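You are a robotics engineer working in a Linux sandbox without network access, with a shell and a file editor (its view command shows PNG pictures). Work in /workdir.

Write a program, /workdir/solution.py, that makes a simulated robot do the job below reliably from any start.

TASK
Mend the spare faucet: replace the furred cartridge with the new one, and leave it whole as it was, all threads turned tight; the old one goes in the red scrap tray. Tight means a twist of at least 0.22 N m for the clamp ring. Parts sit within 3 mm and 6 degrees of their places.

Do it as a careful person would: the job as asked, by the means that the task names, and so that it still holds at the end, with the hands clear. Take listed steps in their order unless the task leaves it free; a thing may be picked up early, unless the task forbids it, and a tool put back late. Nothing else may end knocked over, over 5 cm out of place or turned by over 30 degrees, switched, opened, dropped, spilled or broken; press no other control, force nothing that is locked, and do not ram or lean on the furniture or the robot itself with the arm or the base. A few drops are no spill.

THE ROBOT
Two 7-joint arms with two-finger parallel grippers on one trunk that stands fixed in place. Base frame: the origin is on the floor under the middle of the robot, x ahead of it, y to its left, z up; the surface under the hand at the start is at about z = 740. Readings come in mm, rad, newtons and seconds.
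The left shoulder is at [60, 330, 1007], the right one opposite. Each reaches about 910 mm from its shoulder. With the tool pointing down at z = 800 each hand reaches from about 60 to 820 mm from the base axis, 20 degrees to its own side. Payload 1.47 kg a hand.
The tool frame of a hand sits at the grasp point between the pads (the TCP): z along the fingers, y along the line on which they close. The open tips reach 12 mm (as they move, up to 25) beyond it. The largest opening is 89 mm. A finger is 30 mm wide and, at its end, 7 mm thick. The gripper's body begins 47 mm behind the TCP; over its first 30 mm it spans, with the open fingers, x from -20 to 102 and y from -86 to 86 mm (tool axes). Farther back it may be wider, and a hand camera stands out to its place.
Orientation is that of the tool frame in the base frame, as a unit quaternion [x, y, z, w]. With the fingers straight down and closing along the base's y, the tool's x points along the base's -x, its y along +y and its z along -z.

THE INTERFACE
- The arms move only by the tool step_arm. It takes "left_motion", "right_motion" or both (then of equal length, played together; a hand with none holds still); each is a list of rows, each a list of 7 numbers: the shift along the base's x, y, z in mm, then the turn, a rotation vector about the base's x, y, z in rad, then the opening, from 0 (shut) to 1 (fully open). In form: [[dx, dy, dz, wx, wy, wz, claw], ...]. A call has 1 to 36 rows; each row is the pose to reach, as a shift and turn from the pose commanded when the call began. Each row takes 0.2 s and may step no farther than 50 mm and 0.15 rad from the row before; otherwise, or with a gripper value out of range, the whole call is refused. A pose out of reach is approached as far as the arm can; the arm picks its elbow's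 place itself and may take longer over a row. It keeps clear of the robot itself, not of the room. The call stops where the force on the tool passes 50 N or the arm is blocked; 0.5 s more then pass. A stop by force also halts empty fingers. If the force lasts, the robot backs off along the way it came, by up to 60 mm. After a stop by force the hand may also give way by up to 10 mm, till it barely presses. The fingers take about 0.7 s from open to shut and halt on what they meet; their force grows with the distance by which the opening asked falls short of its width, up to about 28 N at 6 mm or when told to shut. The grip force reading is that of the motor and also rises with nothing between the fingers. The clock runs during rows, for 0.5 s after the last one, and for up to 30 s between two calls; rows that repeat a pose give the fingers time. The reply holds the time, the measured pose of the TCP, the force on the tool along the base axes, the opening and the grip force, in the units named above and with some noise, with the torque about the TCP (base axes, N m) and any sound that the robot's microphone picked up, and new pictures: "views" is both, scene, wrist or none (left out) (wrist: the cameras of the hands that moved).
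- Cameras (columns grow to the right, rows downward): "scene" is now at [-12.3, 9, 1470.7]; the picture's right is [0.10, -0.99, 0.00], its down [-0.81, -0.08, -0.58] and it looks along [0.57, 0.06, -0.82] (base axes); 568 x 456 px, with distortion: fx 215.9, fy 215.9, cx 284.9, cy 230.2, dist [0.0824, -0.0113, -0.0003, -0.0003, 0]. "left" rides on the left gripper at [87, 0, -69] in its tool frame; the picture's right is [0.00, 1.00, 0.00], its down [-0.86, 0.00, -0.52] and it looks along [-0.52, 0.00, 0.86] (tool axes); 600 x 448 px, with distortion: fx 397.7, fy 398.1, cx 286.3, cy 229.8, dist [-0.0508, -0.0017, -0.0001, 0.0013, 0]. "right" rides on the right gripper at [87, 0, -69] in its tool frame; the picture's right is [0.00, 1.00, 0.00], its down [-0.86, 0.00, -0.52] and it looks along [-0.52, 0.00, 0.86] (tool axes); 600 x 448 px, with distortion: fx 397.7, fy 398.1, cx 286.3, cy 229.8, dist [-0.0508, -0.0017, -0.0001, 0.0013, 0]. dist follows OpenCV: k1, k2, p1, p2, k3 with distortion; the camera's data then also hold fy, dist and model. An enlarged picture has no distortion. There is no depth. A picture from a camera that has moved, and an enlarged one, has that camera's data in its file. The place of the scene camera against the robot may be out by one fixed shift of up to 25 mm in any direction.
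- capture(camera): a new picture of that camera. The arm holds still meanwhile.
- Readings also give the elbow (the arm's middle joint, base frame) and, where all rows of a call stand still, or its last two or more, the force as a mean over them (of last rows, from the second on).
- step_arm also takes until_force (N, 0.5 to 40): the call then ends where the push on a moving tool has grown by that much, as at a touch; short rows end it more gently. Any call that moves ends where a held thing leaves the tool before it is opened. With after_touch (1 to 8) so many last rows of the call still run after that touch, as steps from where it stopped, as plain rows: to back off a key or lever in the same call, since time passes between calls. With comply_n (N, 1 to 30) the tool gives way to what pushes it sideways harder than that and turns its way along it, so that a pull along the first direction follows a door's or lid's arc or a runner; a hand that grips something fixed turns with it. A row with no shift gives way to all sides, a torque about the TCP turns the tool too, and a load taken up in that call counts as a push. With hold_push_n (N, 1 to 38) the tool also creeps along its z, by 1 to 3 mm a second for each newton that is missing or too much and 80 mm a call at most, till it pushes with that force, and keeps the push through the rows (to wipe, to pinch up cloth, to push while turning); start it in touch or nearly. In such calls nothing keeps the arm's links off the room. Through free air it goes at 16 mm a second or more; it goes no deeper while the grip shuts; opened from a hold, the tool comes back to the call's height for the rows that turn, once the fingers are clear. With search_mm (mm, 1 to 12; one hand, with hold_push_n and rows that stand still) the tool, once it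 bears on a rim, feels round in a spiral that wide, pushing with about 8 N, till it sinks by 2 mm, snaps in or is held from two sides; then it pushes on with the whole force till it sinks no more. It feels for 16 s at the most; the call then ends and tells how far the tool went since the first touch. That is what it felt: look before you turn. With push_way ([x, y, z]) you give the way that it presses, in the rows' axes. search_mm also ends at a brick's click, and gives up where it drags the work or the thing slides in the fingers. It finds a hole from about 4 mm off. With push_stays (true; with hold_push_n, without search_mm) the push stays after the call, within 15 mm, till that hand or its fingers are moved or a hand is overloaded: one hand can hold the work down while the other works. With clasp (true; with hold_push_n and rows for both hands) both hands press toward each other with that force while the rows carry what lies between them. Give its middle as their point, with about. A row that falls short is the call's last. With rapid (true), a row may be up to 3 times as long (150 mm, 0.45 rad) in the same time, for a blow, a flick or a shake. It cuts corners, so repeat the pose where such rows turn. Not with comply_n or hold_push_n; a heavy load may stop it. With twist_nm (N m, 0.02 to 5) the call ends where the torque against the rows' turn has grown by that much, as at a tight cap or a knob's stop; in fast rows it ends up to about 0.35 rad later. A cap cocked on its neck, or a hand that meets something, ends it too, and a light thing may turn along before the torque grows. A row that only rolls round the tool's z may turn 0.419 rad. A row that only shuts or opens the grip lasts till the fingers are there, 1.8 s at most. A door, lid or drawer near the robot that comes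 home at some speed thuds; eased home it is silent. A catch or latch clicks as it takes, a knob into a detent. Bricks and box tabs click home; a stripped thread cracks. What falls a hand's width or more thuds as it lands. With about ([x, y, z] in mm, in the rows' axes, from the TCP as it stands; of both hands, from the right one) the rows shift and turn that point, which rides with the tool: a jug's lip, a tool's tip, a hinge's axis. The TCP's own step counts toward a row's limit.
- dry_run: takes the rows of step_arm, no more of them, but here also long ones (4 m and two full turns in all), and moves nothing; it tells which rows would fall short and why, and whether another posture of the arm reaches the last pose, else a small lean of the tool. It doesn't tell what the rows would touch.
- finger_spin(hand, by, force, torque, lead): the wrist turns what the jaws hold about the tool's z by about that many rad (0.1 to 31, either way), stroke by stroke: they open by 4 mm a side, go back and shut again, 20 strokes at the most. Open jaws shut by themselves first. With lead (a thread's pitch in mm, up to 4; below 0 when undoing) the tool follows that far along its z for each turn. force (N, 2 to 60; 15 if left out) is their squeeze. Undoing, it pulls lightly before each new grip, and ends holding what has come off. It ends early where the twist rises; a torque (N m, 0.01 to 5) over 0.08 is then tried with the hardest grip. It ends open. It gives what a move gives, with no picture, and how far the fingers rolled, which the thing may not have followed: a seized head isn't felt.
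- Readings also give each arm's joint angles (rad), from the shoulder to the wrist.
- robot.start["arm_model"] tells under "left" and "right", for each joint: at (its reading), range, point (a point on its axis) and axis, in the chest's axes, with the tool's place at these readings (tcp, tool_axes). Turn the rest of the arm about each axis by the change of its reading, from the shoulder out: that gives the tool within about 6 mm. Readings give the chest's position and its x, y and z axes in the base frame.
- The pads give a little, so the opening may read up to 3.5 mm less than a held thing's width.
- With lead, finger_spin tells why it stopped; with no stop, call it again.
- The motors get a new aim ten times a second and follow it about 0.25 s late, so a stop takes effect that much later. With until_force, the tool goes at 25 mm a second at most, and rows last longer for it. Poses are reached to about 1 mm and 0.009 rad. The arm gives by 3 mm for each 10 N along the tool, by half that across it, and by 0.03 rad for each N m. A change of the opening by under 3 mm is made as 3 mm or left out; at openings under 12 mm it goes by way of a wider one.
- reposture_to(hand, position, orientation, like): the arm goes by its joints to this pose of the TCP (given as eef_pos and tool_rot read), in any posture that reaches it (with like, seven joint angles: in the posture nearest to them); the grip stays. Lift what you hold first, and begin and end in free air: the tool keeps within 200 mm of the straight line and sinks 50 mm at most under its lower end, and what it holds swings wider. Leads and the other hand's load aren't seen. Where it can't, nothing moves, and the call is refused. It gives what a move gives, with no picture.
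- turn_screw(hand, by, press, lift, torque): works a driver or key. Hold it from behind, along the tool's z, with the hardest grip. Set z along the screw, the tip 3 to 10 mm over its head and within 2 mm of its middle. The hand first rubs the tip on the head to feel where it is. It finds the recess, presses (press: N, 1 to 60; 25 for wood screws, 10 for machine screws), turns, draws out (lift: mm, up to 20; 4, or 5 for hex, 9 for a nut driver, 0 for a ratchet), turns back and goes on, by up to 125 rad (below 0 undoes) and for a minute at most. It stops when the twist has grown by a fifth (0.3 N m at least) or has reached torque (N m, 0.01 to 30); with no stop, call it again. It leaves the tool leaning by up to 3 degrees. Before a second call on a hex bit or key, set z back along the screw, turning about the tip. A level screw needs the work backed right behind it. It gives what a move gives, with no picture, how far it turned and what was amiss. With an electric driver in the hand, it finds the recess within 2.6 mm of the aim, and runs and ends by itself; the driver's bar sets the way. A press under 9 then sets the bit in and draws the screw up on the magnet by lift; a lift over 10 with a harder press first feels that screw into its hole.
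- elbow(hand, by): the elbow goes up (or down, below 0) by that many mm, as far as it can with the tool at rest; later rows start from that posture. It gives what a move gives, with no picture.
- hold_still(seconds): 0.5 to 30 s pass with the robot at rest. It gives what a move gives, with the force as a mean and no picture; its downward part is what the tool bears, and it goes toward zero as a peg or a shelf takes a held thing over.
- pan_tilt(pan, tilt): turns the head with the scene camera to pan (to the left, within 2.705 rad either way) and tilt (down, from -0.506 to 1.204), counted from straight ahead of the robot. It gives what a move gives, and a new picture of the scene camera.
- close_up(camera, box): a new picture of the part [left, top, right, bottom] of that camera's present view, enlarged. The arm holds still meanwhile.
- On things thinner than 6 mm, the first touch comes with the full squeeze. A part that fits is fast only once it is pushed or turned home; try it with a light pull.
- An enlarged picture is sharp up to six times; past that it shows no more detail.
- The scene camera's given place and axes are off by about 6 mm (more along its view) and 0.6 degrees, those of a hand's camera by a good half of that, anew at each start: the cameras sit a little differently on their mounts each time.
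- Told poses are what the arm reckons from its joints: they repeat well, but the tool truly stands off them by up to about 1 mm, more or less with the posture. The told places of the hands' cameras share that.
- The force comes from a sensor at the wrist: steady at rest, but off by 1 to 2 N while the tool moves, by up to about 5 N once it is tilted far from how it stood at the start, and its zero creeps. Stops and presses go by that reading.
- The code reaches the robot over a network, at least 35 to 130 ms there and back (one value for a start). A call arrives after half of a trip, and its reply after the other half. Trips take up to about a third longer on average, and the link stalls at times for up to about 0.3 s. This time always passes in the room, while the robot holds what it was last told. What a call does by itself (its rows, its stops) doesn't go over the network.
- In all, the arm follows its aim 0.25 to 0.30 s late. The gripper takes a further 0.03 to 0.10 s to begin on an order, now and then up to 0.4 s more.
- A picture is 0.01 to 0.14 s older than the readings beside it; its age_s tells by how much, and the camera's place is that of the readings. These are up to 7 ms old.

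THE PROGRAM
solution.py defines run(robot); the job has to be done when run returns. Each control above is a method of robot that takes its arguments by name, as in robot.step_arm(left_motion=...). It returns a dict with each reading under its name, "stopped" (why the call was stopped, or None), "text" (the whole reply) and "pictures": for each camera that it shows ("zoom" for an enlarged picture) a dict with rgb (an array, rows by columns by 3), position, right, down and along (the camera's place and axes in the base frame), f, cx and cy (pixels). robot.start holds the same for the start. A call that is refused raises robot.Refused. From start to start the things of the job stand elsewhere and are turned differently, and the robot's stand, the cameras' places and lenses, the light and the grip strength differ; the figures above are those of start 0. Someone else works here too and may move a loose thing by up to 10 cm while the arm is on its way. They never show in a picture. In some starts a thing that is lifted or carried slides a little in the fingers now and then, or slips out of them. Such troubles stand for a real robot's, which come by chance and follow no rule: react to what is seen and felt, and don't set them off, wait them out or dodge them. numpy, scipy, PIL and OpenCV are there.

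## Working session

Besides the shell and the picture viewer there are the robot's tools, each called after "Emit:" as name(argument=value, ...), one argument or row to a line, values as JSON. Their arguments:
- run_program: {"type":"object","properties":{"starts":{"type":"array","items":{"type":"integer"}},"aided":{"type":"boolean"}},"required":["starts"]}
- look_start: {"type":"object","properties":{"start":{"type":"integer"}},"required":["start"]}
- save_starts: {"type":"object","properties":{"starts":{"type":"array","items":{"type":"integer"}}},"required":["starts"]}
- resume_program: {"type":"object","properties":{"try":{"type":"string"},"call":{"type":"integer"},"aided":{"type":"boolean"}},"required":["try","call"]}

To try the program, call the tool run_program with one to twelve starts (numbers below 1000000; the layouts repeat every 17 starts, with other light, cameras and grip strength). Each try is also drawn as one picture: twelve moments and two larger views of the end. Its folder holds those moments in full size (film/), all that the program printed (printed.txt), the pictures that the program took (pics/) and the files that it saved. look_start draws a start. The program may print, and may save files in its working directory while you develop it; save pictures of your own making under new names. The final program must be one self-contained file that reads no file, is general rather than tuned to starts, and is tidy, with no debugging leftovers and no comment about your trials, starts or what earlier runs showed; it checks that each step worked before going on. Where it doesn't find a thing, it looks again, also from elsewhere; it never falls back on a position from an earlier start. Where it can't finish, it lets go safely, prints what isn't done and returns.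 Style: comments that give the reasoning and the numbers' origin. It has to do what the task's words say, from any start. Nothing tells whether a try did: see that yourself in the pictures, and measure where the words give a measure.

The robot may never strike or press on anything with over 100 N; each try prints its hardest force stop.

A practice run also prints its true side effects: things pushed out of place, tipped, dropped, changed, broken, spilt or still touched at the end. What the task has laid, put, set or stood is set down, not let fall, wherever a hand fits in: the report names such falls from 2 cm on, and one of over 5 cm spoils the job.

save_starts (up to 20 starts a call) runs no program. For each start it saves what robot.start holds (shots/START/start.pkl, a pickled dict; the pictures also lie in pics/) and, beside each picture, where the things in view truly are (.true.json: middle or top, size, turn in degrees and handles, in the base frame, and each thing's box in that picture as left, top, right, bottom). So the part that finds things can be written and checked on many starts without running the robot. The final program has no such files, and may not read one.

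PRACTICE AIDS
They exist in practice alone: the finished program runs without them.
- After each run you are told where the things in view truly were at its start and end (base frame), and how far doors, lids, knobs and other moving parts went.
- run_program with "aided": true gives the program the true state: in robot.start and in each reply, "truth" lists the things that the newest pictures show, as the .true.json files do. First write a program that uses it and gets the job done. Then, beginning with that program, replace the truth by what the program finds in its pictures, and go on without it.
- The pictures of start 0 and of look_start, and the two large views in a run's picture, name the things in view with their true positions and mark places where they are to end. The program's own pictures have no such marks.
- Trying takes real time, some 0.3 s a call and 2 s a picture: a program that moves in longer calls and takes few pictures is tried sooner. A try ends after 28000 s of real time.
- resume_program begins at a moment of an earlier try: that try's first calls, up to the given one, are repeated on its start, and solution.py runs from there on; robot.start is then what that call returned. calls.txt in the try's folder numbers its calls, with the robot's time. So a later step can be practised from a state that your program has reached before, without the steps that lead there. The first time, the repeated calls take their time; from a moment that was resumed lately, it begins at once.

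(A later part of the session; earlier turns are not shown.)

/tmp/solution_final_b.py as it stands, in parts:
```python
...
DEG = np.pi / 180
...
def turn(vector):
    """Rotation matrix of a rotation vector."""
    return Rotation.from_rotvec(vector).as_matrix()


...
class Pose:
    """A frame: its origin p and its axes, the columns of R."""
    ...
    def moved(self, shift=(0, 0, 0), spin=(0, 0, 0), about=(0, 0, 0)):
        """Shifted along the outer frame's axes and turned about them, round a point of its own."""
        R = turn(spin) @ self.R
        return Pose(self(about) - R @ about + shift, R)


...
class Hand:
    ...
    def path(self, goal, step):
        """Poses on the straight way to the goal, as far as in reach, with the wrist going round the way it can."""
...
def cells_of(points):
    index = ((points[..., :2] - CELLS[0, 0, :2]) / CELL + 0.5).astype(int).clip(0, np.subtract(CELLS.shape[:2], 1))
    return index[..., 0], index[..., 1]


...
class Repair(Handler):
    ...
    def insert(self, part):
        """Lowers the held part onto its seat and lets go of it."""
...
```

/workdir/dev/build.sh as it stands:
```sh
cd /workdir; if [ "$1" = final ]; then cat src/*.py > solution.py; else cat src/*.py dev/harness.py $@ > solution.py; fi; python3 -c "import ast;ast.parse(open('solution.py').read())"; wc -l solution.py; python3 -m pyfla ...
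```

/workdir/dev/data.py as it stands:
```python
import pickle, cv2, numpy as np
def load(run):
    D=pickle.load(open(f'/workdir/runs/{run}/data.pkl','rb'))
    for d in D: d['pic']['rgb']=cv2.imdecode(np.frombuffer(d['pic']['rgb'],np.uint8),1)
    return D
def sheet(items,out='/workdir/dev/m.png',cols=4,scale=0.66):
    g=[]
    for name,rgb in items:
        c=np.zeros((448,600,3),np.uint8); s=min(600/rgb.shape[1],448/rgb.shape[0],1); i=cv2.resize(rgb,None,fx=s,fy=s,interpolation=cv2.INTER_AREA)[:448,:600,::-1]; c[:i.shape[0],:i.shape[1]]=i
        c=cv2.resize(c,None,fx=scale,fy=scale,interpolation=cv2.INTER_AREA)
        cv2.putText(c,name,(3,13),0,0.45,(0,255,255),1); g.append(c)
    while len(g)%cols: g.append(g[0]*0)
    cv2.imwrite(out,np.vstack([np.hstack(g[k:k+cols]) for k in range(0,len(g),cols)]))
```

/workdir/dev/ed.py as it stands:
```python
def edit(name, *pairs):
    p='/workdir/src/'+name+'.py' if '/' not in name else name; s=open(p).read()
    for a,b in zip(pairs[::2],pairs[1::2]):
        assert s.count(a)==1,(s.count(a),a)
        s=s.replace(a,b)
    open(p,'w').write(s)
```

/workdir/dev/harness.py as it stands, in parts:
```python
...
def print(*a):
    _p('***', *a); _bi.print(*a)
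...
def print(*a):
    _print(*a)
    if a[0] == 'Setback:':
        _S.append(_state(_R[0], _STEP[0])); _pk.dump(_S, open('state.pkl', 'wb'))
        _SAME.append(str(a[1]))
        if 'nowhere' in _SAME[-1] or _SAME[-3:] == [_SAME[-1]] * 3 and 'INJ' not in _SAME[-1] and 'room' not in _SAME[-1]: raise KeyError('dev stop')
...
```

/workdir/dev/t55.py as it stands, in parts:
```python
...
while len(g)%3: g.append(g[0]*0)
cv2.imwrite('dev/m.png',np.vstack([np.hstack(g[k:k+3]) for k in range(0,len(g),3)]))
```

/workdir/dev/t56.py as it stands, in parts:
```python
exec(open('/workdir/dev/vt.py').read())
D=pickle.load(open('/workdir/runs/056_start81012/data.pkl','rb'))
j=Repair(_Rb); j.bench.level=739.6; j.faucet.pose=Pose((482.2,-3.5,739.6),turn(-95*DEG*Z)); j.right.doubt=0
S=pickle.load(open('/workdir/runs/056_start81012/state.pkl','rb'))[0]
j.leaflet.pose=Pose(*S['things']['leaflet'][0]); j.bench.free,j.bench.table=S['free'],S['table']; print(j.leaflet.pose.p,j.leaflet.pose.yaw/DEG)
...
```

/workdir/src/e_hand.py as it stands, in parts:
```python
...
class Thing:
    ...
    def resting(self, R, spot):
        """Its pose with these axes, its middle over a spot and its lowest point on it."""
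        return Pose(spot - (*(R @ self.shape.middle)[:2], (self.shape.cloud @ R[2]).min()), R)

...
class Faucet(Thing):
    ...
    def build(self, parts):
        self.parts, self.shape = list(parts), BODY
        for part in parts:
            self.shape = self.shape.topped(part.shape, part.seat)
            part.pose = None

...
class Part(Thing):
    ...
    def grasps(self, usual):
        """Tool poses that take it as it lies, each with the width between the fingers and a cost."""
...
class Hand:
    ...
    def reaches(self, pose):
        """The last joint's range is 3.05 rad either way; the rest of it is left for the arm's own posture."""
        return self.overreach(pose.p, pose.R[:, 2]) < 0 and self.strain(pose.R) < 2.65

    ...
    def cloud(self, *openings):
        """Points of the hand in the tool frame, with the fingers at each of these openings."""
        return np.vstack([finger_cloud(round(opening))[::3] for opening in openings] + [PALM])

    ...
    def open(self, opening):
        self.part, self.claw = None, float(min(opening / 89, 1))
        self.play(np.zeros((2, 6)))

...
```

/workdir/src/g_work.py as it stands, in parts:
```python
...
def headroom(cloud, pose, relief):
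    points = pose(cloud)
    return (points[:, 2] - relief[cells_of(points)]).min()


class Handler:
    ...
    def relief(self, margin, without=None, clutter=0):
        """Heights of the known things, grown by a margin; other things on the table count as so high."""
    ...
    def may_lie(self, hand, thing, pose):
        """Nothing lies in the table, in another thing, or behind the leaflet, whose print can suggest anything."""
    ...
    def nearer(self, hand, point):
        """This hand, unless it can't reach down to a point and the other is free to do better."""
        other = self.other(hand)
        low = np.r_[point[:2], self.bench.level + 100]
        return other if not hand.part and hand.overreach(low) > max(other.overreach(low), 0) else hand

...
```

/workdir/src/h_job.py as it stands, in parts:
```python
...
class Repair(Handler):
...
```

Emit:
resume_program(
  try="052_start81012",
  call=364,
  aided=true,
)

```text
start 81012: the program ran to its end; ended at 1045 s after 110 calls; force stops 0; side effects: none; picture: runs/057_start81012/film.png
truly, at the start (base frame, mm): spare faucet middle [479.0, -39.0, 790.0], turned -95.0 degrees; new cartridge middle [475.0, -272.0, 783.0], turned -101.0 degrees; dome cover middle [482.0, -4.0, 844.0], turned -95.0 degrees; faucet lever middle [479.0, -37.0, 878.0], turned -95.0 degrees; scrap tray top [533.0, 299.0, 744.0], turned -95.0 degrees; white parts tray middle [477.0, -314.0, 747.0], turned -101.0 degrees
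truly, at the end (base frame, mm): spare faucet middle [479.0, -39.0, 790.0], turned -95.0 degrees; dome cover middle [482.0, -4.0, 844.0], turned -96.0 degrees; faucet lever middle [479.0, -37.0, 878.0], turned -95.0 degrees; furred cartridge middle [534.0, 298.0, 783.0], turned -96.0 degrees; scrap tray top [533.0, 299.0, 744.0], turned -95.0 degrees; faucet leaflet middle [766.0, 9.0, 873.0], turned -98.0 degrees; white parts tray middle [477.0, -314.0, 747.0], turned -101.0 degrees; red scrap tray middle [533.0, 299.0, 755.0], turned -95.0 degrees
```

```bash
cd /workdir; grep -v '^ ' runs/057_start81012/log.txt | cut -c1-200 | head -60
```

```text
[769] fit the lever
[788] confirm faucet True [482.3  -3.5 739.6] err [ 0.1  0.6 -0.5] tilt 0.0/0 yaw -0.3 q [0.4 0.2 0.3] 0.64/777 cpu 0.4
[793] search lever at [ 733. -240.] 1 False  0.15/376!c0.00 0.39/242!c0.00 0.15/299!c0.00 cpu 19.4
[820] search lever at [ 733. -240.] -1 True err [-1.3 -0.6 -0.5] tilt 90.0/89 yaw -1.1 0.23/351!c0.00 0.44/387 cpu 19.7
[856] confirm lever True [ 696.5 -241.3  758.5] err [-0.9 -0.2 -0.5] tilt 90.0/89 yaw -0.3 q [ 0.3  0.9 -0.3] 0.33/89!c0.00 0.61/400 cpu 1.2
[867] grip right lever at [ 694.3 -246.8  774.1] hd -291 lean 18 w 37.7 spare 22 cpu 0.1
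[868] lift lever [ 694.3 -246.3  794. ] cpu 0.0
[873] measure lever  True tcp-in-part [ -1.5 -16.3  -6.2] lean 107.0 err [-0.2  0.2 -1.1] tilt 89.3/89 yaw -0.2 0.80/231 cpu 1.6
[873] hand_over False cpu 1.6
[885] measure lever  True tcp-in-part [ -2.4 -15.8  -6.7] lean 107.4 err [-0.6  0.1 -0.7] tilt 90.2/90 yaw 0.1 0.83/238 cpu 1.5
[893] set_down right at [ 660.9 -393.6  804.5] cpu 1.6
[902] confirm lever True [ 655.2 -392.9  758.5] err [-0.6 -0.1 -0.5] tilt 90.0/89 yaw -0.3 q [-0.5  0.6  0.5] 0.70/422 cpu 0.7
[917] grip right lever at [ 634.  -329.9  769.8] hd -91 lean 18 w 7.9 spare 22 cpu 0.2
[919] lift lever [ 634.5 -329.9  789.9] cpu 0.0
[921] measure lever  False tcp-in-part [ 61.  -18.8  21.6] lean 90.1 err [-0.   0.7 -0.4] tilt 90.1/90 yaw 0.8 0.55/77!c0.00 cpu 1.2
[930] measure lever  False tcp-in-part [ 61.  -18.8  21.6] lean 90.1 err [-2.4  0.5  3.8] tilt 90.1/90 yaw 1.0 0.47/95!c0.00 cpu 1.3
[943] measure lever ONLOOKER True tcp-in-part [ 64.3 -20.1  23.1] lean 90.1 err [-0.4 -0.9 -0.7] tilt 89.8/90 yaw -0.0 0.73/357 cpu 1.5
[958] hand_over True cpu 4.0
[971] measure lever  True tcp-in-part [-0.9  0.  26. ] lean 0.4 err [ 0.8  0.1 -0.3] tilt 0.5/1 yaw 1.3 0.68/225 cpu 1.3
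[979] set_down left at [389.8 193.2 796. ] cpu 1.5
[995] confirm lever True [389.1 193.1 739.6] err [-1.2  1.1 -0.4] tilt 0.0/0 yaw 0.5 q [0.9 0.6 0.1] 0.74/417 cpu 1.4
[1004] grip right lever at [389.6 193.  766.1] hd -90 lean 0 w 37.7 spare 22 cpu 0.1
[1006] lift lever [389.7 192.9 786. ] cpu 0.0
[1014] confirm faucet True [482.2  -3.9 739.6] err [ 0.   0.3 -0.5] tilt 0.0/0 yaw -0.3 q [0.6 0.2 0. ] 0.60/780 cpu 0.4
[1015] measure lever  True tcp-in-part [ 0.4  0.7 25.9] lean 0.3 err [-0.5  1.3 -0.2] tilt 0.8/1 yaw -0.6 0.64/276 cpu 1.4
[1028]    STOP stopped in row 3 (right hand): it sank and bears again, or is held from two sides; the commanded pose is now the measured one
[1030] insert lever off seat [-0.8 -0.5  1.8] cpu 1.9
[1037]     step_arm ['heard: snap']
[1041] press lever [482.1  -3.8 975.7] cpu 0.0
[1045] confirm lever True [481.9  -3.6 864.2] err [0.3 0.5 0.2] tilt 0.0/0 yaw 0.4 q [0.6 0.2 0. ] 0.81/420 cpu 1.3
[1045] inspect lever off [-0.2 -0.3  0.7] tilt 0.0 yaw 0.6 cpu 1.3
[1045] END cpu 59.209214164
```

```bash
cd /workdir; cat > dev/t57.py <<'E'
exec(open('/workdir/dev/vt.py').read())
import sys
j=Repair(_Rb); j.bench.level=739.6; j.faucet.pose=Pose((482.2,-3.5,739.6),turn(-95*DEG*Z)); j.right.doubt=0
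S=pickle.load(open('/workdir/runs/056_start81012/state.pkl','rb'))[0]
j.leaflet.pose=Pose(*S['things']['leaflet'][0]); j.bench.free,j.bench.table=S['free'],S['table']
j.tray.pose=Pose((533,299,739.6),turn(-5*DEG*Z))
rng=np.random.default_rng(1); import matplotlib; matplotlib.use('Agg'); import matplotlib.pyplot as plt
fig,ax=plt.subplots(2,2,figsize=(16,11))
for a,(part,built) in zip(ax.ravel(),[(j.lever,[j.new,j.ring,j.dome]),(j.dome,[j.new,j.ring]),(j.ring,[j.new]),(j.new,[])]):
    j.faucet.build(built); part.pose=None; relief=j.relief(3); raw=j.relief(0); n=bad=0
    a.imshow((raw-739.6).clip(0,60)[::-1,::-1],extent=(800,-800,150,1050),cmap='gray_r')
    while n<500:
        rest=part.rests[rng.integers(len(part.rests))]; spot=np.array([rng.uniform(380,760),rng.uniform(-330,330),739.6])
        pose=part.resting(turn(rng.uniform(0,7)*Z)@rest,spot); pts=pose(part.shape.cloud[::3]); under=raw[cells_of(pts)]
        if (under>751).mean()>0.9 and under.max()<752: pose=pose.moved(11.8*Z); pts=pts+11.8*Z
        if (pts[:,2]-under).min()<-0.5 or not j.may_lie(j.right,part,pose): continue
        n+=1; part.pose=pose; hand=j.nearer(j.right,spot); ok=False
        for g,width,cost in sorted(part.grasps(hand.usual),key=lambda g:g[2]):
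            if hand.reaches(g) and headroom(hand.cloud(width+11),g,relief)>-3: ok=True; break
        if not ok:
            bad+=1; side=abs(pose.R[2,2])<0.5
            a.plot(pts[::6,1],pts[::6,0],'.',ms=1,color='r' if side else 'b')
        part.pose=None
    a.set_xlim(420,-420); a.set_ylim(330,880); a.set_title(f'{part.name} {bad}/{n}'); print(part.name,bad,n,flush=True)
plt.tight_layout(); plt.savefig('dev/m.png',dpi=80)
E
time python3 dev/t57.py
```

```text
Traceback (most recent call last):
  File "/workdir/dev/t57.py", line 7, in <module>
    rng=np.random.default_rng(1); import matplotlib; matplotlib.use('Agg'); import matplotlib.pyplot as plt
                                  ^^^^^^^^^^^^^^^^^
ModuleNotFoundError: No module named 'matplotlib'

real	0m0.690s
user	0m0.740s
sys	0m0.086s
```

View /workdir/dev/m.png

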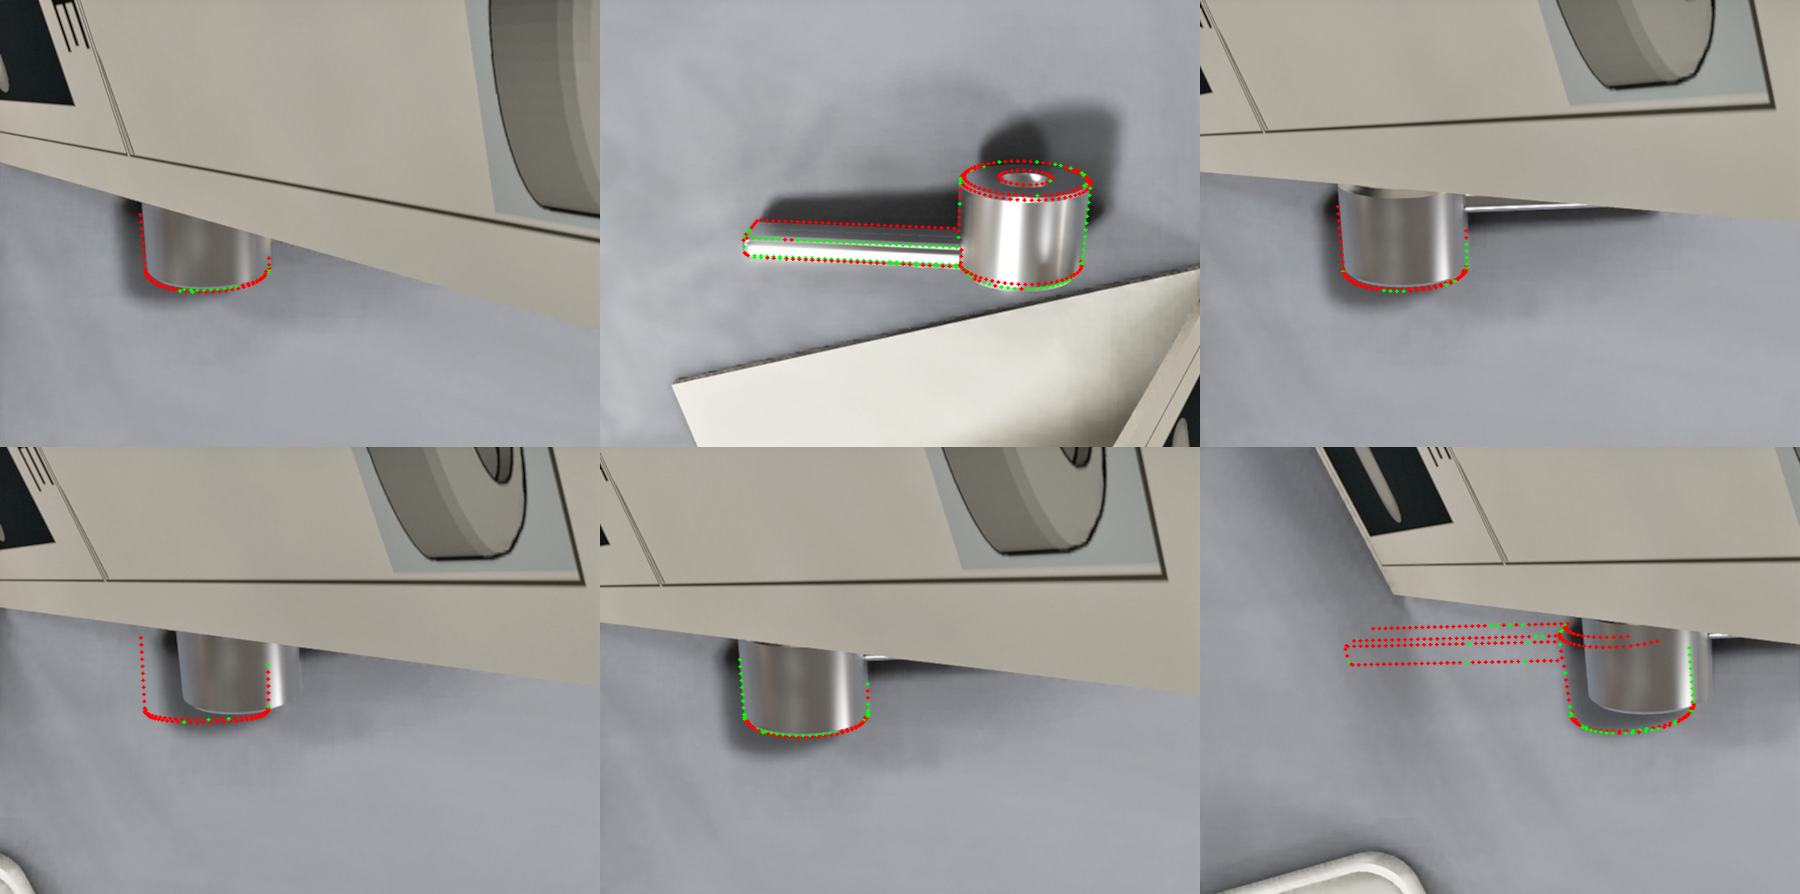

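```bash
cd /workdir; python3 - <<'E'
s=open('dev/t57.py').read()
s=s.replace("; import matplotlib; matplotlib.use('Agg'); import matplotlib.pyplot as plt","")
s=s.replace("fig,ax=plt.subplots(2,2,figsize=(16,11))","G=[]").replace("for a,(part,built) in zip(ax.ravel(),[(j.lever,[j.new,j.ring,j.dome]),(j.dome,[j.new,j.ring]),(j.ring,[j.new]),(j.new,[])]):","for part,built in [(j.lever,[j.new,j.ring,j.dome]),(j.dome,[j.new,j.ring]),(j.ring,[j.new]),(j.new,[])]:")
s=s.replace("a.imshow((raw-739.6).clip(0,60)[::-1,::-1],extent=(800,-800,150,1050),cmap='gray_r')","im=np.dstack([(255-2*(raw-739.6).clip(0,60)).astype(np.uint8)]*3)")
s=s.replace("a.plot(pts[::6,1],pts[::6,0],'.',ms=1,color='r' if side else 'b')","im[cells_of(pts)]=(0,0,255) if side else (255,0,0)")
s=s.replace("a.set_xlim(420,-420); a.set_ylim(330,880); a.set_title(f'{part.name} {bad}/{n}');","G.append(im[90:340,200:600][::-1,::-1]);")
s=s.replace("plt.tight_layout(); plt.savefig('dev/m.png',dpi=80)","cv2.imwrite('dev/m.png',cv2.resize(np.vstack([np.hstack(G[:2]),np.hstack(G[2:])]),None,fx=1.5,fy=1.5))")
open('dev/t57.py','w').write(s)
E
time python3 dev/t57.py
```

```text
lever 7 500
dome cover 0 500
clamp ring 2 500
new cartridge 0 500
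real	0m14.595s
user	0m14.629s
sys	0m0.106s
```

```bash
cd /workdir; sed -i 's/        n+=1; part.pose=pose/        if (pts[:,2]-close[cells_of(pts)]).min()>-0.5: continue\n        n+=1; part.pose=pose/; s/raw=j.relief(0);/raw=j.relief(0); close=j.relief(6);/; s/while n<500/while n<300/' dev/t57.py; time python3 dev/t57.py
```

```text
lever 17 300
dome cover 8 300
clamp ring 9 300
new cartridge 4 300
real	0m17.529s
user	0m17.557s
sys	0m0.064s
```

View /workdir/dev/m.png

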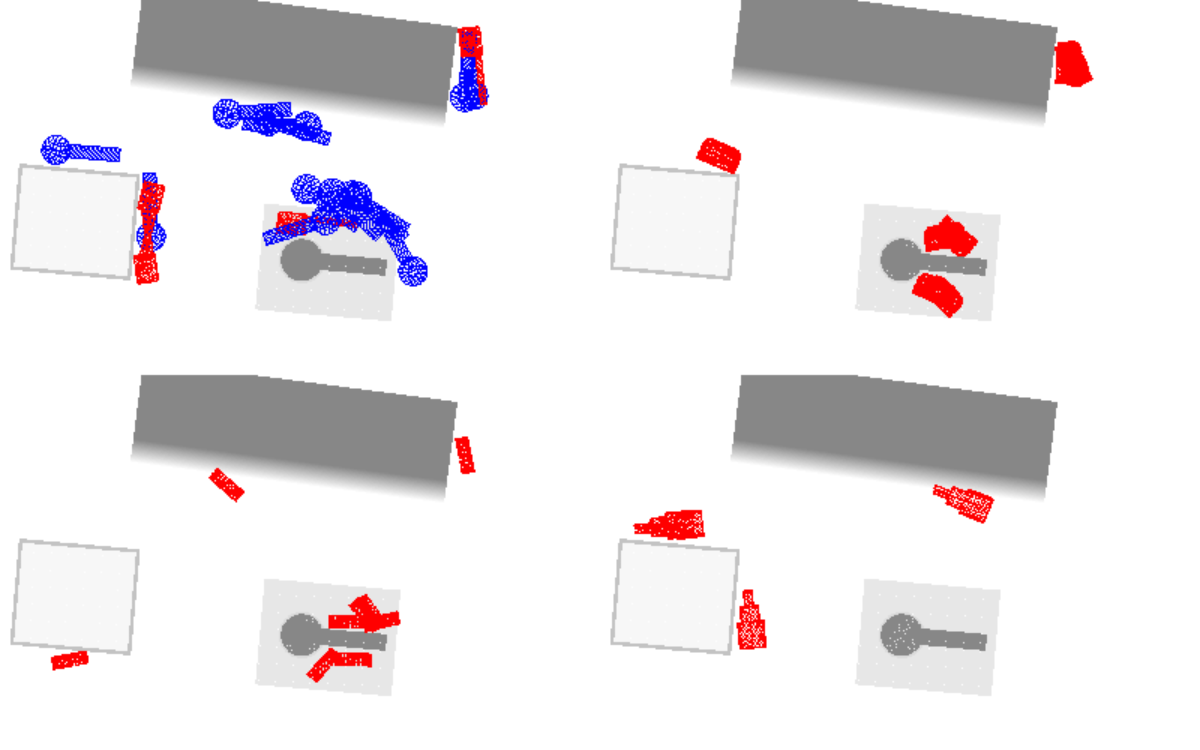

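```bash
cd /workdir; python3 - <<'E'
import sys,re; sys.path.insert(0,'dev')
from ed import edit
edit('a_head','''moved or has slipped is searched for; if it no longer stands upright, it is passed from the right
hand to the left in such a way that the left can stand it up.
''','''moved or has slipped is searched for. If it lies too close to something for the fingers, it is drawn
into the open; if it no longer stands upright, it is passed from the right hand to the left in such
a way that the left can stand it up.
''')
edit('g_work','''        """Shuts the fingers on a part that has just been found, by the best grasp that there is room for."""
''','''        """Shuts the fingers on a part that has just been found, by the best grasp that there is room for.

        Where there is none, it makes room for the next attempt.
        """
''','''        """Rough poses of a thing near a spot: the best for each way of lying, and on the faucet."""
''','''        """Rough poses of a thing within a radius of a spot: the best for each way of lying, and on the faucet."""
''')
E
bash dev/build.sh final; awk 'length>120' solution.py; grep -n -i "start\b\|trial\|debug\|run [0-9]" solution.py | grep "#\|\"\"\"" ; md5sum solution.py; cp solution.py /tmp/solution_final_c.py; diff /tmp/solution_final_b.py solution.py | head -150
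```

```text
1581 solution.py
750:        count = int(max(np.linalg.norm(goal.p - start.p) / step, angle / 0.14)) + 1  # a row may turn by 0.15
963:        if not hand.part and apart(start.p, goal.p) > 60:  # the faucet may not stand where it was seen
0ca0fa6b6ea161701aad8e24ebb870ff  solution.py
9,10c9,11
< moved or has slipped is searched for; if it no longer stands upright, it is passed from the right
< hand to the left in such a way that the left can stand it up.
---
> moved or has slipped is searched for. If it lies too close to something for the fingers, it is drawn
> into the open; if it no longer stands upright, it is passed from the right hand to the left in such
> a way that the left can stand it up.
615,616c616,618
<         ways = [bearing(side * self.pose.R[:, 2]) for side in (-1, 1)]  # on its side, the lever shows best face on
<         return [heading for heading in ways if hand.strain(facing(heading)) < 2.65]
---
>         # On its side, the lever shows best face on, or as nearly so as the wrist can turn.
>         ways, easiest = [facing(bearing(side * self.pose.R[:, 2])) for side in (-1, 1)], hand.easiest(facing(0))
>         return [np.clip(hand.wound(R), easiest - 2.6, easiest + 2.6) for R in ways]
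1026c1028,1031
<         x, y, _ = self.leaflet.pose.inverse(pose(thing.shape.middle)) if self.leaflet.pose else -X
---
>         if self.leaflet.pose:
>             x, y, _ = self.leaflet.pose.inverse(pose(thing.shape.middle))
>             if x > -10 and abs(y) < 220:
>                 return False
1029c1034
<         return points[:, 2].min() > self.bench.level - 20 - hand.doubt and sunk < 0.25 and (x < -10 or abs(y) > 220)
---
>         return points[:, 2].min() > self.bench.level - 20 - hand.doubt and sunk < 0.25
1060,1062c1065,1067
<     def guesses(self, view, thing, spot):
<         """Rough poses of a thing within 130 mm of a spot: the best for each way of lying, and on the faucet."""
<         shape, pitch = thing.shape, max(4, thing.shape.radius / 18)
---
>     def guesses(self, view, thing, spot, radius, pitch):
>         """Rough poses of a thing within a radius of a spot: the best for each way of lying, and on the faucet."""
>         shape, pitch, spot = thing.shape, max(pitch, thing.shape.radius / 18), np.r_[spot[:2], self.bench.level]
1066c1071
<             found = peaks(view, shape, poses, disc(130, pitch), pitch, 20)
---
>             found = peaks(view, shape, poses, disc(radius, pitch), pitch, 20)
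1068c1073
<         if isinstance(thing, Part) and apart(spot, self.faucet.pose.p) < 130:
---
>         if isinstance(thing, Part) and apart(spot, self.faucet.pose.p) < radius + 30:
1083c1088
<         rough = [self.sight(wide, thing, pose, 4, 14) for pose in self.guesses(wide, thing, spot)]
---
>         rough = [self.sight(wide, thing, pose, 4, 14) for pose in self.guesses(wide, thing, spot, 130, 4)]
1086c1091
<         for _ in range(3):
---
>         for rank in range(3):
1091,1092c1096,1100
<             best = weightiest(self.sight(view, thing, pose, 4, 12, lean=16)
<                               for pose in rough if apart(pose(shape.middle), place) < 30)
---
>             seen = [self.sight(view, thing, pose, 4, 12, lean=16)
>                     for pose in rough if apart(pose(shape.middle), place) < 30]
>             if rank == 0 and not thing.is_in(view, weightiest(seen)):  # the place may be right and the pose wrong
>                 seen += [self.sight(view, thing, pose, 4, 12) for pose in self.guesses(view, thing, place, 30, 3)]
>             best = weightiest(seen)
1142a1151,1183
>     def roomier(self, part, relief):
>         """A shift of up to 50 mm that takes a part away from what is round it, and onto the free top if it can."""
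>         bench, cloud, axis = self.bench, part.pose(part.shape.cloud[::20]), part.pose.R[:, 2]
>         # On its round side it would roll away from under the fingers, unless it is drawn along its axis.
>         shifts = disc(50, 10) if abs(axis[2]) > 0.5 else np.outer(spread(-50, 50, 10), level(bearing(axis)))
>         gaps = room(bench.table & (relief < cloud[:, 2].min() + 5))
>         on_the_way = [cells_of(cloud + share * shifts[:, None]) for share in (0.3, 0.6, 1)]
>         gains = sum(gaps[cells].min(axis=1) for cells in on_the_way) + 60 * bench.free[on_the_way[-1]].mean(axis=1)
>         return shifts[np.argmax(gains + self.whim(len(shifts)) / 10)]
> 
>     def drag(self, hand, part):
>         """Presses the shut fingers on a part's top, leaning away from what stands near, and draws it into the open."""
>         near, wide = self.relief(3, without=part), self.relief(CLEAR, without=part)
>         cloud, shift, shut, choices = part.pose(part.shape.cloud), self.roomier(part, near), hand.cloud(0), []
>         top = cloud[cloud[:, 2] > cloud[:, 2].max() - 0.5].mean(axis=0)
>         for heading, lean in product(spread(0, 2 * np.pi, 30 * DEG), disc(45, 15) * DEG):
>             R = turn(lean) @ facing(heading)
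>             tips = finger_cloud(0) @ R.T
>             pose = Pose(top - tips[tips[:, 2] < tips[:, 2].min() + 1].mean(axis=0), R)
>             if all(hand.reaches(each) and headroom(shut, each, near) > 2 for each in (pose, pose.moved(shift))):
>                 cramped = max(-headroom(PALM, pose, wide), 0)
>                 choices.append((cramped + 50 * np.linalg.norm(lean) + self.whim() / 4, pose))
>         if choices:
>             pose = min(choices, key=lambda choice: choice[0])[1]
>             self.travel(hand, hand.pose)
>             hand.open(0)
>             self.travel(hand, pose)
>             if hand.feel(pose.moved(-6 * Z)) and hand.pose.p[2] < pose.p[2] + 6:
>                 # A light push is enough, as the pads hold better on the part than the part does on the table.
>                 hand.play(np.outer(spread(0, 1, 0.07)[1:], np.r_[shift, 0, 0, 0]), hold_push_n=5, push_way=[0, 0, -1])
>                 part.pose = part.pose.moved(shift)
>             hand.back_off()
> 
1144c1185,1188
<         """Shuts the fingers on a part that has just been found, by the best grasp that there is room for."""
---
>         """Shuts the fingers on a part that has just been found, by the best grasp that there is room for.
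> 
>         Where there is none, it makes room for the next attempt.
>         """
1152c1196,1197
<             raise Setback(f"there is no room for the fingers at the {part.name}")
---
>             self.drag(hand, part)
>             raise Setback(f"there was no room for the fingers at the {part.name}")
1292c1337
<                           handles=[(56, 0, 22), (0, 0, 14), (38, 0, 22), (76, 0, 22)])
---
>                           handles=[(56, 0, 22), (0, 0, 14), (0, 0, 2), (38, 0, 22), (76, 0, 22)])
1310c1355
<         for self.setbacks in range(7):
---
>         for self.setbacks in range(8):
```

Emit:
run_program(
  starts=[92001,92002,92003,92004,92005,92006,92007,92008,92009,92010,92011,92012],
)

```text
start 92001: the program ran to its end; ended at 609 s after 331 calls; force stops 0; side effects: none; picture: runs/058_start92001/film.png
truly, at the start (base frame, mm): spare faucet middle [605.0, -43.0, 790.0], turned -89.0 degrees; new cartridge middle [617.0, -303.0, 783.0], turned -81.0 degrees; dome cover middle [605.0, -8.0, 844.0], turned -89.0 degrees; faucet lever middle [605.0, -41.0, 878.0], turned -89.0 degrees; scrap tray top [572.0, 290.0, 744.0], turned -88.0 degrees
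truly, at the end (base frame, mm): spare faucet middle [605.0, -43.0, 790.0], turned -89.0 degrees; new cartridge middle [605.0, -8.0, 845.0], turned -80.0 degrees; dome cover middle [605.0, -8.0, 844.0], turned -90.0 degrees; faucet lever middle [605.0, -41.0, 878.0], turned -90.0 degrees; furred cartridge middle [572.0, 289.0, 783.0], turned -91.0 degrees; scrap tray top [572.0, 290.0, 744.0], turned -88.0 degrees

start 92002: the program ran to its end; ended at 659 s after 360 calls; force stops 0; side effects: none; picture: runs/058_start92002/film.png
truly, at the start (base frame, mm): spare faucet middle [506.0, -87.0, 790.0], turned -89.0 degrees; new cartridge middle [514.0, -325.0, 783.0], turned -72.0 degrees; dome cover middle [505.0, -52.0, 844.0], turned -89.0 degrees; faucet lever middle [506.0, -85.0, 878.0], turned -89.0 degrees; scrap tray top [453.0, 263.0, 744.0], turned -82.0 degrees; red scrap tray middle [453.0, 263.0, 755.0], turned -82.0 degrees
truly, at the end (base frame, mm): spare faucet middle [506.0, -87.0, 790.0], turned -89.0 degrees; dome cover middle [505.0, -52.0, 844.0], turned -90.0 degrees; faucet lever middle [505.0, -85.0, 878.0], turned -90.0 degrees; furred cartridge middle [454.0, 262.0, 783.0], turned -88.0 degrees; scrap tray top [453.0, 263.0, 744.0], turned -82.0 degrees; white parts tray middle [536.0, -360.0, 747.0], turned -72.0 degrees; red scrap tray middle [453.0, 263.0, 755.0], turned -82.0 degrees
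Setback: the fingers shut to 0 mm instead of 47

start 92003: the program ran to its end; ended at 639 s after 337 calls; force stops 0; side effects: none; picture: runs/058_start92003/film.png
truly, at the start (base frame, mm): spare faucet middle [453.0, -99.0, 790.0], turned -104.0 degrees; new cartridge middle [395.0, -355.0, 783.0], turned -84.0 degrees; dome cover middle [461.0, -65.0, 844.0], turned -104.0 degrees; faucet lever middle [453.0, -97.0, 878.0], turned -104.0 degrees; scrap tray top [489.0, 258.0, 744.0], turned -106.0 degrees; red scrap tray middle [489.0, 258.0, 755.0], turned -106.0 degrees; white parts tray middle [409.0, -394.0, 747.0], turned -84.0 degrees; faucet leaflet middle [764.0, -18.0, 873.0], turned -105.0 degrees
truly, at the end (base frame, mm): spare faucet middle [452.0, -98.0, 790.0], turned -103.0 degrees; dome cover middle [460.0, -64.0, 844.0], turned -104.0 degrees; faucet lever middle [450.0, -96.0, 878.0], turned -106.0 degrees; furred cartridge middle [488.0, 255.0, 783.0], turned -103.0 degrees; scrap tray top [489.0, 258.0, 744.0], turned -106.0 degrees; white parts tray middle [409.0, -394.0, 747.0], turned -84.0 degrees; red scrap tray middle [489.0, 258.0, 755.0], turned -106.0 degrees

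start 92004: the program ran to its end; ended at 626 s after 336 calls; force stops 0; side effects: none; picture: runs/058_start92004/film.png
truly, at the start (base frame, mm): spare faucet middle [504.0, -70.0, 790.0], turned -104.0 degrees; new cartridge middle [416.0, -245.0, 783.0], turned -85.0 degrees; dome cover middle [513.0, -36.0, 844.0], turned -104.0 degrees; faucet lever middle [504.0, -68.0, 878.0], turned -104.0 degrees; scrap tray top [521.0, 313.0, 744.0], turned -81.0 degrees; white parts tray middle [430.0, -284.0, 747.0], turned -85.0 degrees; red scrap tray middle [521.0, 313.0, 755.0], turned -81.0 degrees
truly, at the end (base frame, mm): spare faucet middle [504.0, -69.0, 790.0], turned -104.0 degrees; new cartridge middle [512.0, -35.0, 845.0], turned -85.0 degrees; dome cover middle [513.0, -36.0, 844.0], turned -105.0 degrees; faucet lever middle [504.0, -67.0, 878.0], turned -105.0 degrees; furred cartridge middle [520.0, 313.0, 783.0], turned -104.0 degrees; scrap tray top [521.0, 313.0, 744.0], turned -81.0 degrees; white parts tray middle [430.0, -284.0, 747.0], turned -85.0 degrees; red scrap tray middle [521.0, 313.0, 755.0], turned -81.0 degrees

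start 92005: the program ran to its end; ended at 613 s after 339 calls; force stops 0; side effects: none; picture: runs/058_start92005/film.png
truly, at the start (base frame, mm): spare faucet middle [538.0, -5.0, 790.0], turned -65.0 degrees; new cartridge middle [537.0, -235.0, 783.0], turned -128.0 degrees; dome cover middle [523.0, 27.0, 844.0], turned -65.0 degrees; faucet lever middle [537.0, -3.0, 878.0], turned -65.0 degrees; scrap tray top [524.0, 364.0, 744.0], turned -83.0 degrees; white parts tray middle [520.0, -273.0, 747.0], turned -128.0 degrees; red scrap tray middle [524.0, 364.0, 755.0], turned -83.0 degrees
truly, at the end (base frame, mm): spare faucet middle [538.0, -4.0, 790.0], turned -65.0 degrees; new cartridge middle [523.0, 27.0, 845.0], turned -130.0 degrees; dome cover middle [523.0, 27.0, 844.0], turned -66.0 degrees; faucet lever middle [536.0, -3.0, 878.0], turned -66.0 degrees; furred cartridge middle [526.0, 365.0, 783.0], turned -66.0 degrees; scrap tray top [524.0, 364.0, 744.0], turned -83.0 degrees; red scrap tray middle [524.0, 364.0, 755.0], turned -83.0 degrees; white parts tray middle [520.0, -273.0, 747.0], turned -128.0 degrees

start 92006: the program ran to its end; ended at 797 s after 410 calls; force stops 0; side effects: none; picture: runs/058_start92006/film.png
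truly, at the start (base frame, mm): spare faucet middle [630.0, -94.0, 790.0], turned -91.0 degrees; new cartridge middle [593.0, -342.0, 783.0], turned -105.0 degrees; dome cover middle [631.0, -59.0, 844.0], turned -91.0 degrees; faucet lever middle [630.0, -92.0, 878.0], turned -91.0 degrees; scrap tray top [681.0, 249.0, 744.0], turned -90.0 degrees
truly, at the end (base frame, mm): spare faucet middle [630.0, -94.0, 790.0], turned -90.0 degrees; dome cover middle [630.0, -59.0, 844.0], turned -97.0 degrees; faucet lever middle [630.0, -92.0, 878.0], turned -90.0 degrees; furred cartridge middle [682.0, 249.0, 783.0], turned -88.0 degrees; scrap tray top [681.0, 249.0, 744.0], turned -90.0 degrees; white parts tray middle [592.0, -383.0, 747.0], turned -105.0 degrees
Setback: the lever slipped out of the fingers

start 92007: the program ran to its end; ended at 600 s after 332 calls; force stops 0; side effects: none; picture: runs/058_start92007/film.png
truly, at the start (base frame, mm): spare faucet middle [584.0, -50.0, 790.0], turned -81.0 degrees; new cartridge middle [574.0, -242.0, 783.0], turned -76.0 degrees; dome cover middle [578.0, -15.0, 844.0], turned -81.0 degrees; faucet lever middle [583.0, -48.0, 878.0], turned -81.0 degrees; scrap tray top [573.0, 315.0, 744.0], turned -83.0 degrees; white parts tray middle [593.0, -279.0, 747.0], turned -76.0 degrees; red scrap tray middle [573.0, 315.0, 755.0], turned -83.0 degrees
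truly, at the end (base frame, mm): spare faucet middle [584.0, -50.0, 790.0], turned -81.0 degrees; new cartridge middle [578.0, -15.0, 845.0], turned -76.0 degrees; dome cover middle [578.0, -15.0, 844.0], turned -82.0 degrees; faucet lever middle [584.0, -48.0, 878.0], turned -80.0 degrees; furred cartridge middle [573.0, 313.0, 783.0], turned -81.0 degrees; scrap tray top [573.0, 315.0, 744.0], turned -83.0 degrees; red scrap tray middle [573.0, 315.0, 755.0], turned -83.0 degrees

start 92008: the program ran to its end; ended at 842 s after 446 calls; force stops 0; side effects: none; picture: runs/058_start92008/film.png
truly, at the start (base frame, mm): spare faucet middle [609.0, -63.0, 790.0], turned -83.0 degrees; new cartridge middle [542.0, -270.0, 783.0], turned -98.0 degrees; dome cover middle [604.0, -28.0, 844.0], turned -83.0 degrees; faucet lever middle [608.0, -61.0, 878.0], turned -83.0 degrees; scrap tray top [583.0, 308.0, 744.0], turned -89.0 degrees; white parts tray middle [546.0, -311.0, 747.0], turned -98.0 degrees
truly, at the end (base frame, mm): spare faucet middle [609.0, -63.0, 790.0], turned -83.0 degrees; new cartridge middle [604.0, -28.0, 845.0], turned -98.0 degrees; dome cover middle [604.0, -28.0, 844.0], turned -75.0 degrees; faucet lever middle [608.0, -61.0, 878.0], turned -83.0 degrees; furred cartridge middle [583.0, 308.0, 783.0], turned -80.0 degrees; scrap tray top [583.0, 308.0, 744.0], turned -89.0 degrees; white parts tray middle [546.0, -311.0, 747.0], turned -98.0 degrees
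Setback: the clamp ring slipped out of the fingers
Setback: the clamp ring didn't touch down where it should
Setback: the clamp ring didn't touch down where it should
Setback: the clamp ring didn't touch down where it should
Setback: the lever has shifted in the fingers

start 92009: the program ran to its end; ended at 721 s after 371 calls; force stops 0; side effects: none; picture: runs/058_start92009/film.png
truly, at the start (base frame, mm): spare faucet middle [552.0, -102.0, 790.0], turned -93.0 degrees; new cartridge middle [493.0, -357.0, 783.0], turned -78.0 degrees; dome cover middle [554.0, -67.0, 844.0], turned -93.0 degrees; faucet lever middle [553.0, -100.0, 878.0], turned -93.0 degrees; scrap tray top [506.0, 246.0, 744.0], turned -89.0 degrees; red scrap tray middle [506.0, 246.0, 755.0], turned -89.0 degrees
truly, at the end (base frame, mm): spare faucet middle [552.0, -102.0, 790.0], turned -93.0 degrees; dome cover middle [554.0, -67.0, 844.0], turned -98.0 degrees; faucet lever middle [552.0, -100.0, 878.0], turned -94.0 degrees; furred cartridge middle [506.0, 243.0, 783.0], turned -93.0 degrees; scrap tray top [506.0, 246.0, 744.0], turned -89.0 degrees; white parts tray middle [511.0, -394.0, 747.0], turned -78.0 degrees; red scrap tray middle [506.0, 246.0, 755.0], turned -89.0 degrees
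Setback: the lever slipped out of the fingers

start 92010: the program ran to its end; ended at 609 s after 331 calls; force stops 0; side effects: none; picture: runs/058_start92010/film.png
truly, at the start (base frame, mm): spare faucet middle [637.0, -112.0, 790.0], turned -94.0 degrees; new cartridge middle [677.0, -338.0, 783.0], turned -90.0 degrees; dome cover middle [640.0, -77.0, 844.0], turned -94.0 degrees; faucet lever middle [637.0, -110.0, 878.0], turned -94.0 degrees; scrap tray top [682.0, 249.0, 744.0], turned -100.0 degrees
truly, at the end (base frame, mm): spare faucet middle [637.0, -112.0, 790.0], turned -94.0 degrees; new cartridge middle [640.0, -76.0, 845.0], turned -90.0 degrees; dome cover middle [640.0, -77.0, 844.0], turned -98.0 degrees; faucet lever middle [637.0, -110.0, 878.0], turned -95.0 degrees; furred cartridge middle [680.0, 249.0, 783.0], turned -97.0 degrees; scrap tray top [682.0, 249.0, 744.0], turned -100.0 degrees

start 92011: the program ran to its end; ended at 643 s after 358 calls; force stops 0; side effects: none; picture: runs/058_start92011/film.png
truly, at the start (base frame, mm): spare faucet middle [479.0, -39.0, 790.0], turned -95.0 degrees; new cartridge middle [475.0, -272.0, 783.0], turned -101.0 degrees; dome cover middle [482.0, -4.0, 844.0], turned -95.0 degrees; faucet lever middle [479.0, -37.0, 878.0], turned -95.0 degrees; scrap tray top [533.0, 299.0, 744.0], turned -95.0 degrees; red scrap tray middle [533.0, 299.0, 755.0], turned -95.0 degrees; white parts tray middle [477.0, -314.0, 747.0], turned -101.0 degrees
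truly, at the end (base frame, mm): spare faucet middle [479.0, -39.0, 790.0], turned -95.0 degrees; new cartridge middle [482.0, -4.0, 845.0], turned -101.0 degrees; dome cover middle [482.0, -4.0, 844.0], turned -98.0 degrees; faucet lever middle [479.0, -37.0, 878.0], turned -96.0 degrees; furred cartridge middle [534.0, 297.0, 783.0], turned -97.0 degrees; scrap tray top [533.0, 299.0, 744.0], turned -95.0 degrees; white parts tray middle [477.0, -314.0, 747.0], turned -101.0 degrees; red scrap tray middle [533.0, 299.0, 755.0], turned -95.0 degrees
Setback: the clamp ring slipped out of the fingers

start 92012: the program ran to its end; ended at 630 s after 332 calls; force stops 0; side effects: none; picture: runs/058_start92012/film.png
truly, at the start (base frame, mm): spare faucet middle [535.0, 3.0, 790.0], turned -77.0 degrees; new cartridge middle [512.0, -253.0, 783.0], turned -64.0 degrees; dome cover middle [527.0, 37.0, 844.0], turned -77.0 degrees; faucet lever middle [535.0, 5.0, 878.0], turned -77.0 degrees; scrap tray top [535.0, 356.0, 744.0], turned -93.0 degrees; red scrap tray middle [535.0, 356.0, 755.0], turned -93.0 degrees
truly, at the end (base frame, mm): spare faucet middle [535.0, 3.0, 790.0], turned -77.0 degrees; dome cover middle [527.0, 37.0, 844.0], turned -78.0 degrees; faucet lever middle [534.0, 5.0, 878.0], turned -78.0 degrees; furred cartridge middle [536.0, 355.0, 783.0], turned -78.0 degrees; scrap tray top [535.0, 356.0, 744.0], turned -93.0 degrees; red scrap tray middle [535.0, 356.0, 755.0], turned -93.0 degrees; white parts tray middle [538.0, -284.0, 747.0], turned -64.0 degrees
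```

View /workdir/runs/058_start92008/film.png

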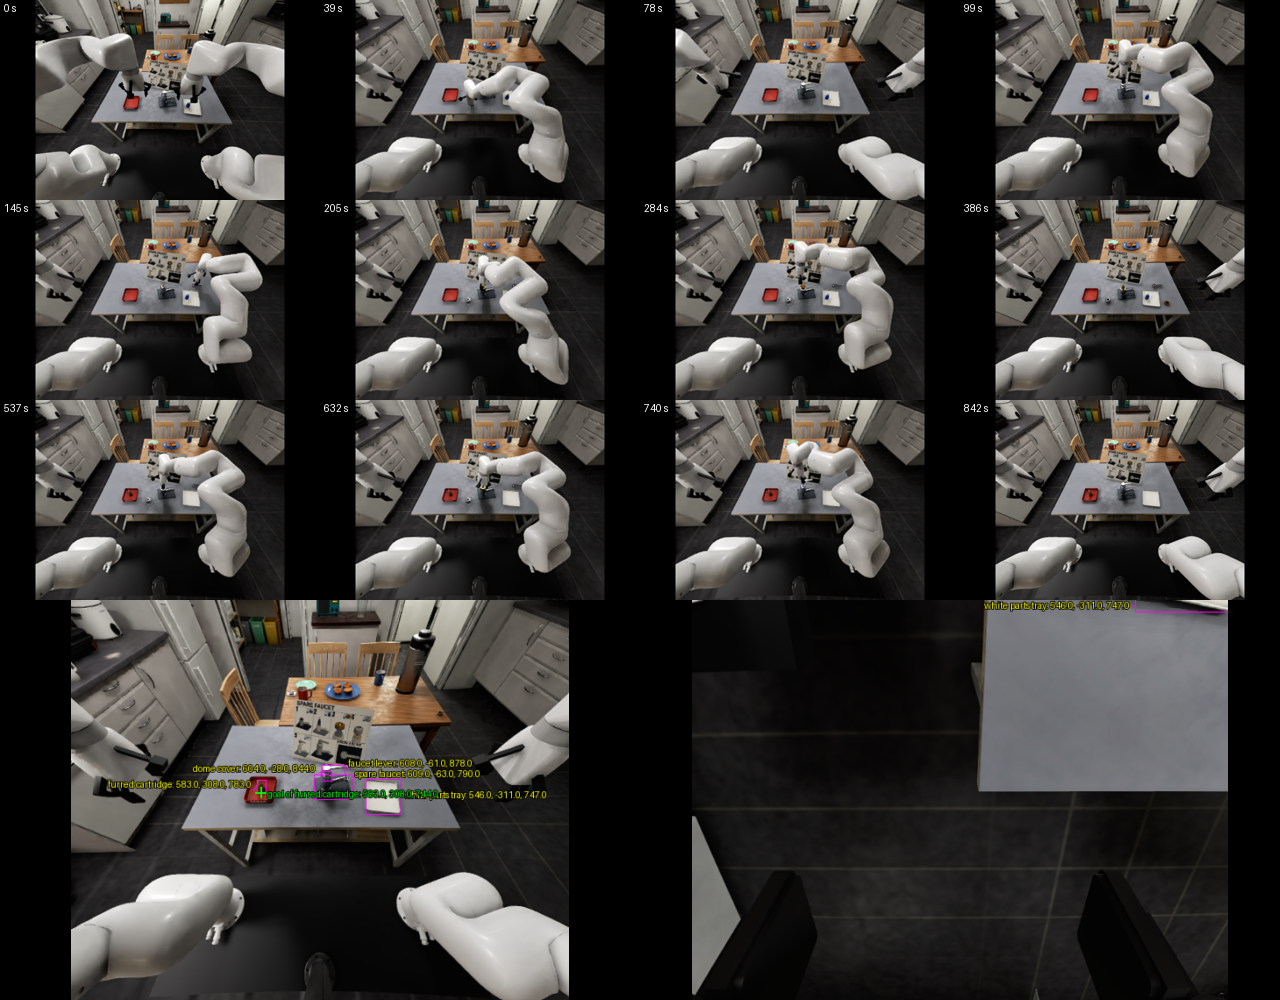

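```bash
cd /workdir; ls runs/058_start92008 runs/058_start92008/pics | head -150 | tr '\n' ' '; cat dev/t41.py | head -30
```

```text
runs/058_start92008: calls.txt film film.png pics printed.txt solution.py  runs/058_start92008/pics: 000_left.json 000_left.png 000_right.json 000_right.png 000_scene.json 000_scene.png 004_scene.json 004_scene.png 007_zoom.json 007_zoom.png 008_zoom.json 008_zoom.png 011_zoom.json 011_zoom.png 024_zoom.json 024_zoom.png 026_zoom.json 026_zoom.png 030_zoom.json 030_zoom.png 032_zoom.json 032_zoom.png 036_zoom.json 036_zoom.png 042_zoom.json 042_zoom.png 046_scene.json 046_scene.png 049_zoom.json 049_zoom.png 050_zoom.json 050_zoom.png 052_zoom.json 052_zoom.png 058_zoom.json 058_zoom.png 060_zoom.json 060_zoom.png 061_zoom.json 061_zoom.png 064_zoom.json 064_zoom.png 068_zoom.json 068_zoom.png 070_zoom.json 070_zoom.png 081_zoom.json 081_zoom.png 093_zoom.json 093_zoom.png 095_zoom.json 095_zoom.png 107_zoom.json 107_zoom.png 118_zoom.json 118_zoom.png 120_zoom.json 120_zoom.png 162_scene.json 162_scene.png 166_zoom.json 166_zoom.png 168_zoom.json 168_zoom.png 169_zoom.json 169_zoom.png 172_zoom.json 172_zoom.png 183_zoom.json 183_zoom.png 189_zoom.json 189_zoom.png 193_zoom.json 193_zoom.png 199_zoom.json 199_zoom.png 203_zoom.json 203_zoom.png 209_zoom.json 209_zoom.png 212_zoom.json 212_zoom.png 223_scene.json 223_scene.png 228_zoom.json 228_zoom.png 238_zoom.json 238_zoom.png 248_zoom.json 248_zoom.png 251_zoom.json 251_zoom.png 260_zoom.json 260_zoom.png 270_zoom.json 270_zoom.png 274_zoom.json 274_zoom.png 276_zoom.json 276_zoom.png 286_zoom.json 286_zoom.png 295_zoom.json 295_zoom.png 296_zoom.json 296_zoom.png 298_zoom.json 298_zoom.png 306_zoom.json 306_zoom.png 316_zoom.json 316_zoom.png 318_zoom.json 318_zoom.png 327_zoom.json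 327_zoom.png 330_zoom.json 330_zoom.png 341_zoom.json 341_zoom.png 343_zoom.json 343_zoom.png 389_zoom.json 389_zoom.png 393_zoom.json 393_zoom.png 404_zoom.json 404_zoom.png 406_zoom.json 406_zoom.png 422_zoom.json 422_zoom.png 426_zoom.json 426_zoom.png 436_zoom.json 436_zoom.png 438_zoom.json 438_zoom.png 445_zoom.json 445_zoom.png 448_zoom.json import sys,glob,json,cv2,numpy as np,re,os
rows=[]
for run in sys.argv[1:]:
    fs=sorted(f for f in glob.glob(f'{run}/pics/*zoom*.png'))
    # from the end: cartridge in tray, tray, lever on; the ring and cartridge inspections are found by the gaps in calls.txt
    calls=[l.split() for l in open(f'{run}/calls.txt') if l[0].isdigit()]
    cu=[int(c[0]) for c in calls if c[-1]=='close_up']
    assert len(cu)==len(fs),(len(cu),len(fs))
    gaps=np.diff(cu); k=[i for i in range(len(gaps)) if gaps[i]>28][-1]   # the tightening
    pick=[k-4,k-3,k+1,len(fs)-3,len(fs)-1]
    ims=[(255*(cv2.resize(cv2.imread(fs[i]),(200,150),interpolation=cv2.INTER_AREA)/255.)**0.75).astype(np.uint8) for i in pick]
    cv2.putText(ims[0],run.split('start')[1],(3,14),0,0.5,(0,255,255)); rows.append(np.hstack(ims))
if len(rows)%2: rows.append(rows[0]*0)
h=len(rows)//2; cv2.imwrite('dev/m.png',np.hstack([np.vstack(rows[:h]),np.vstack(rows[h:])]))
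```

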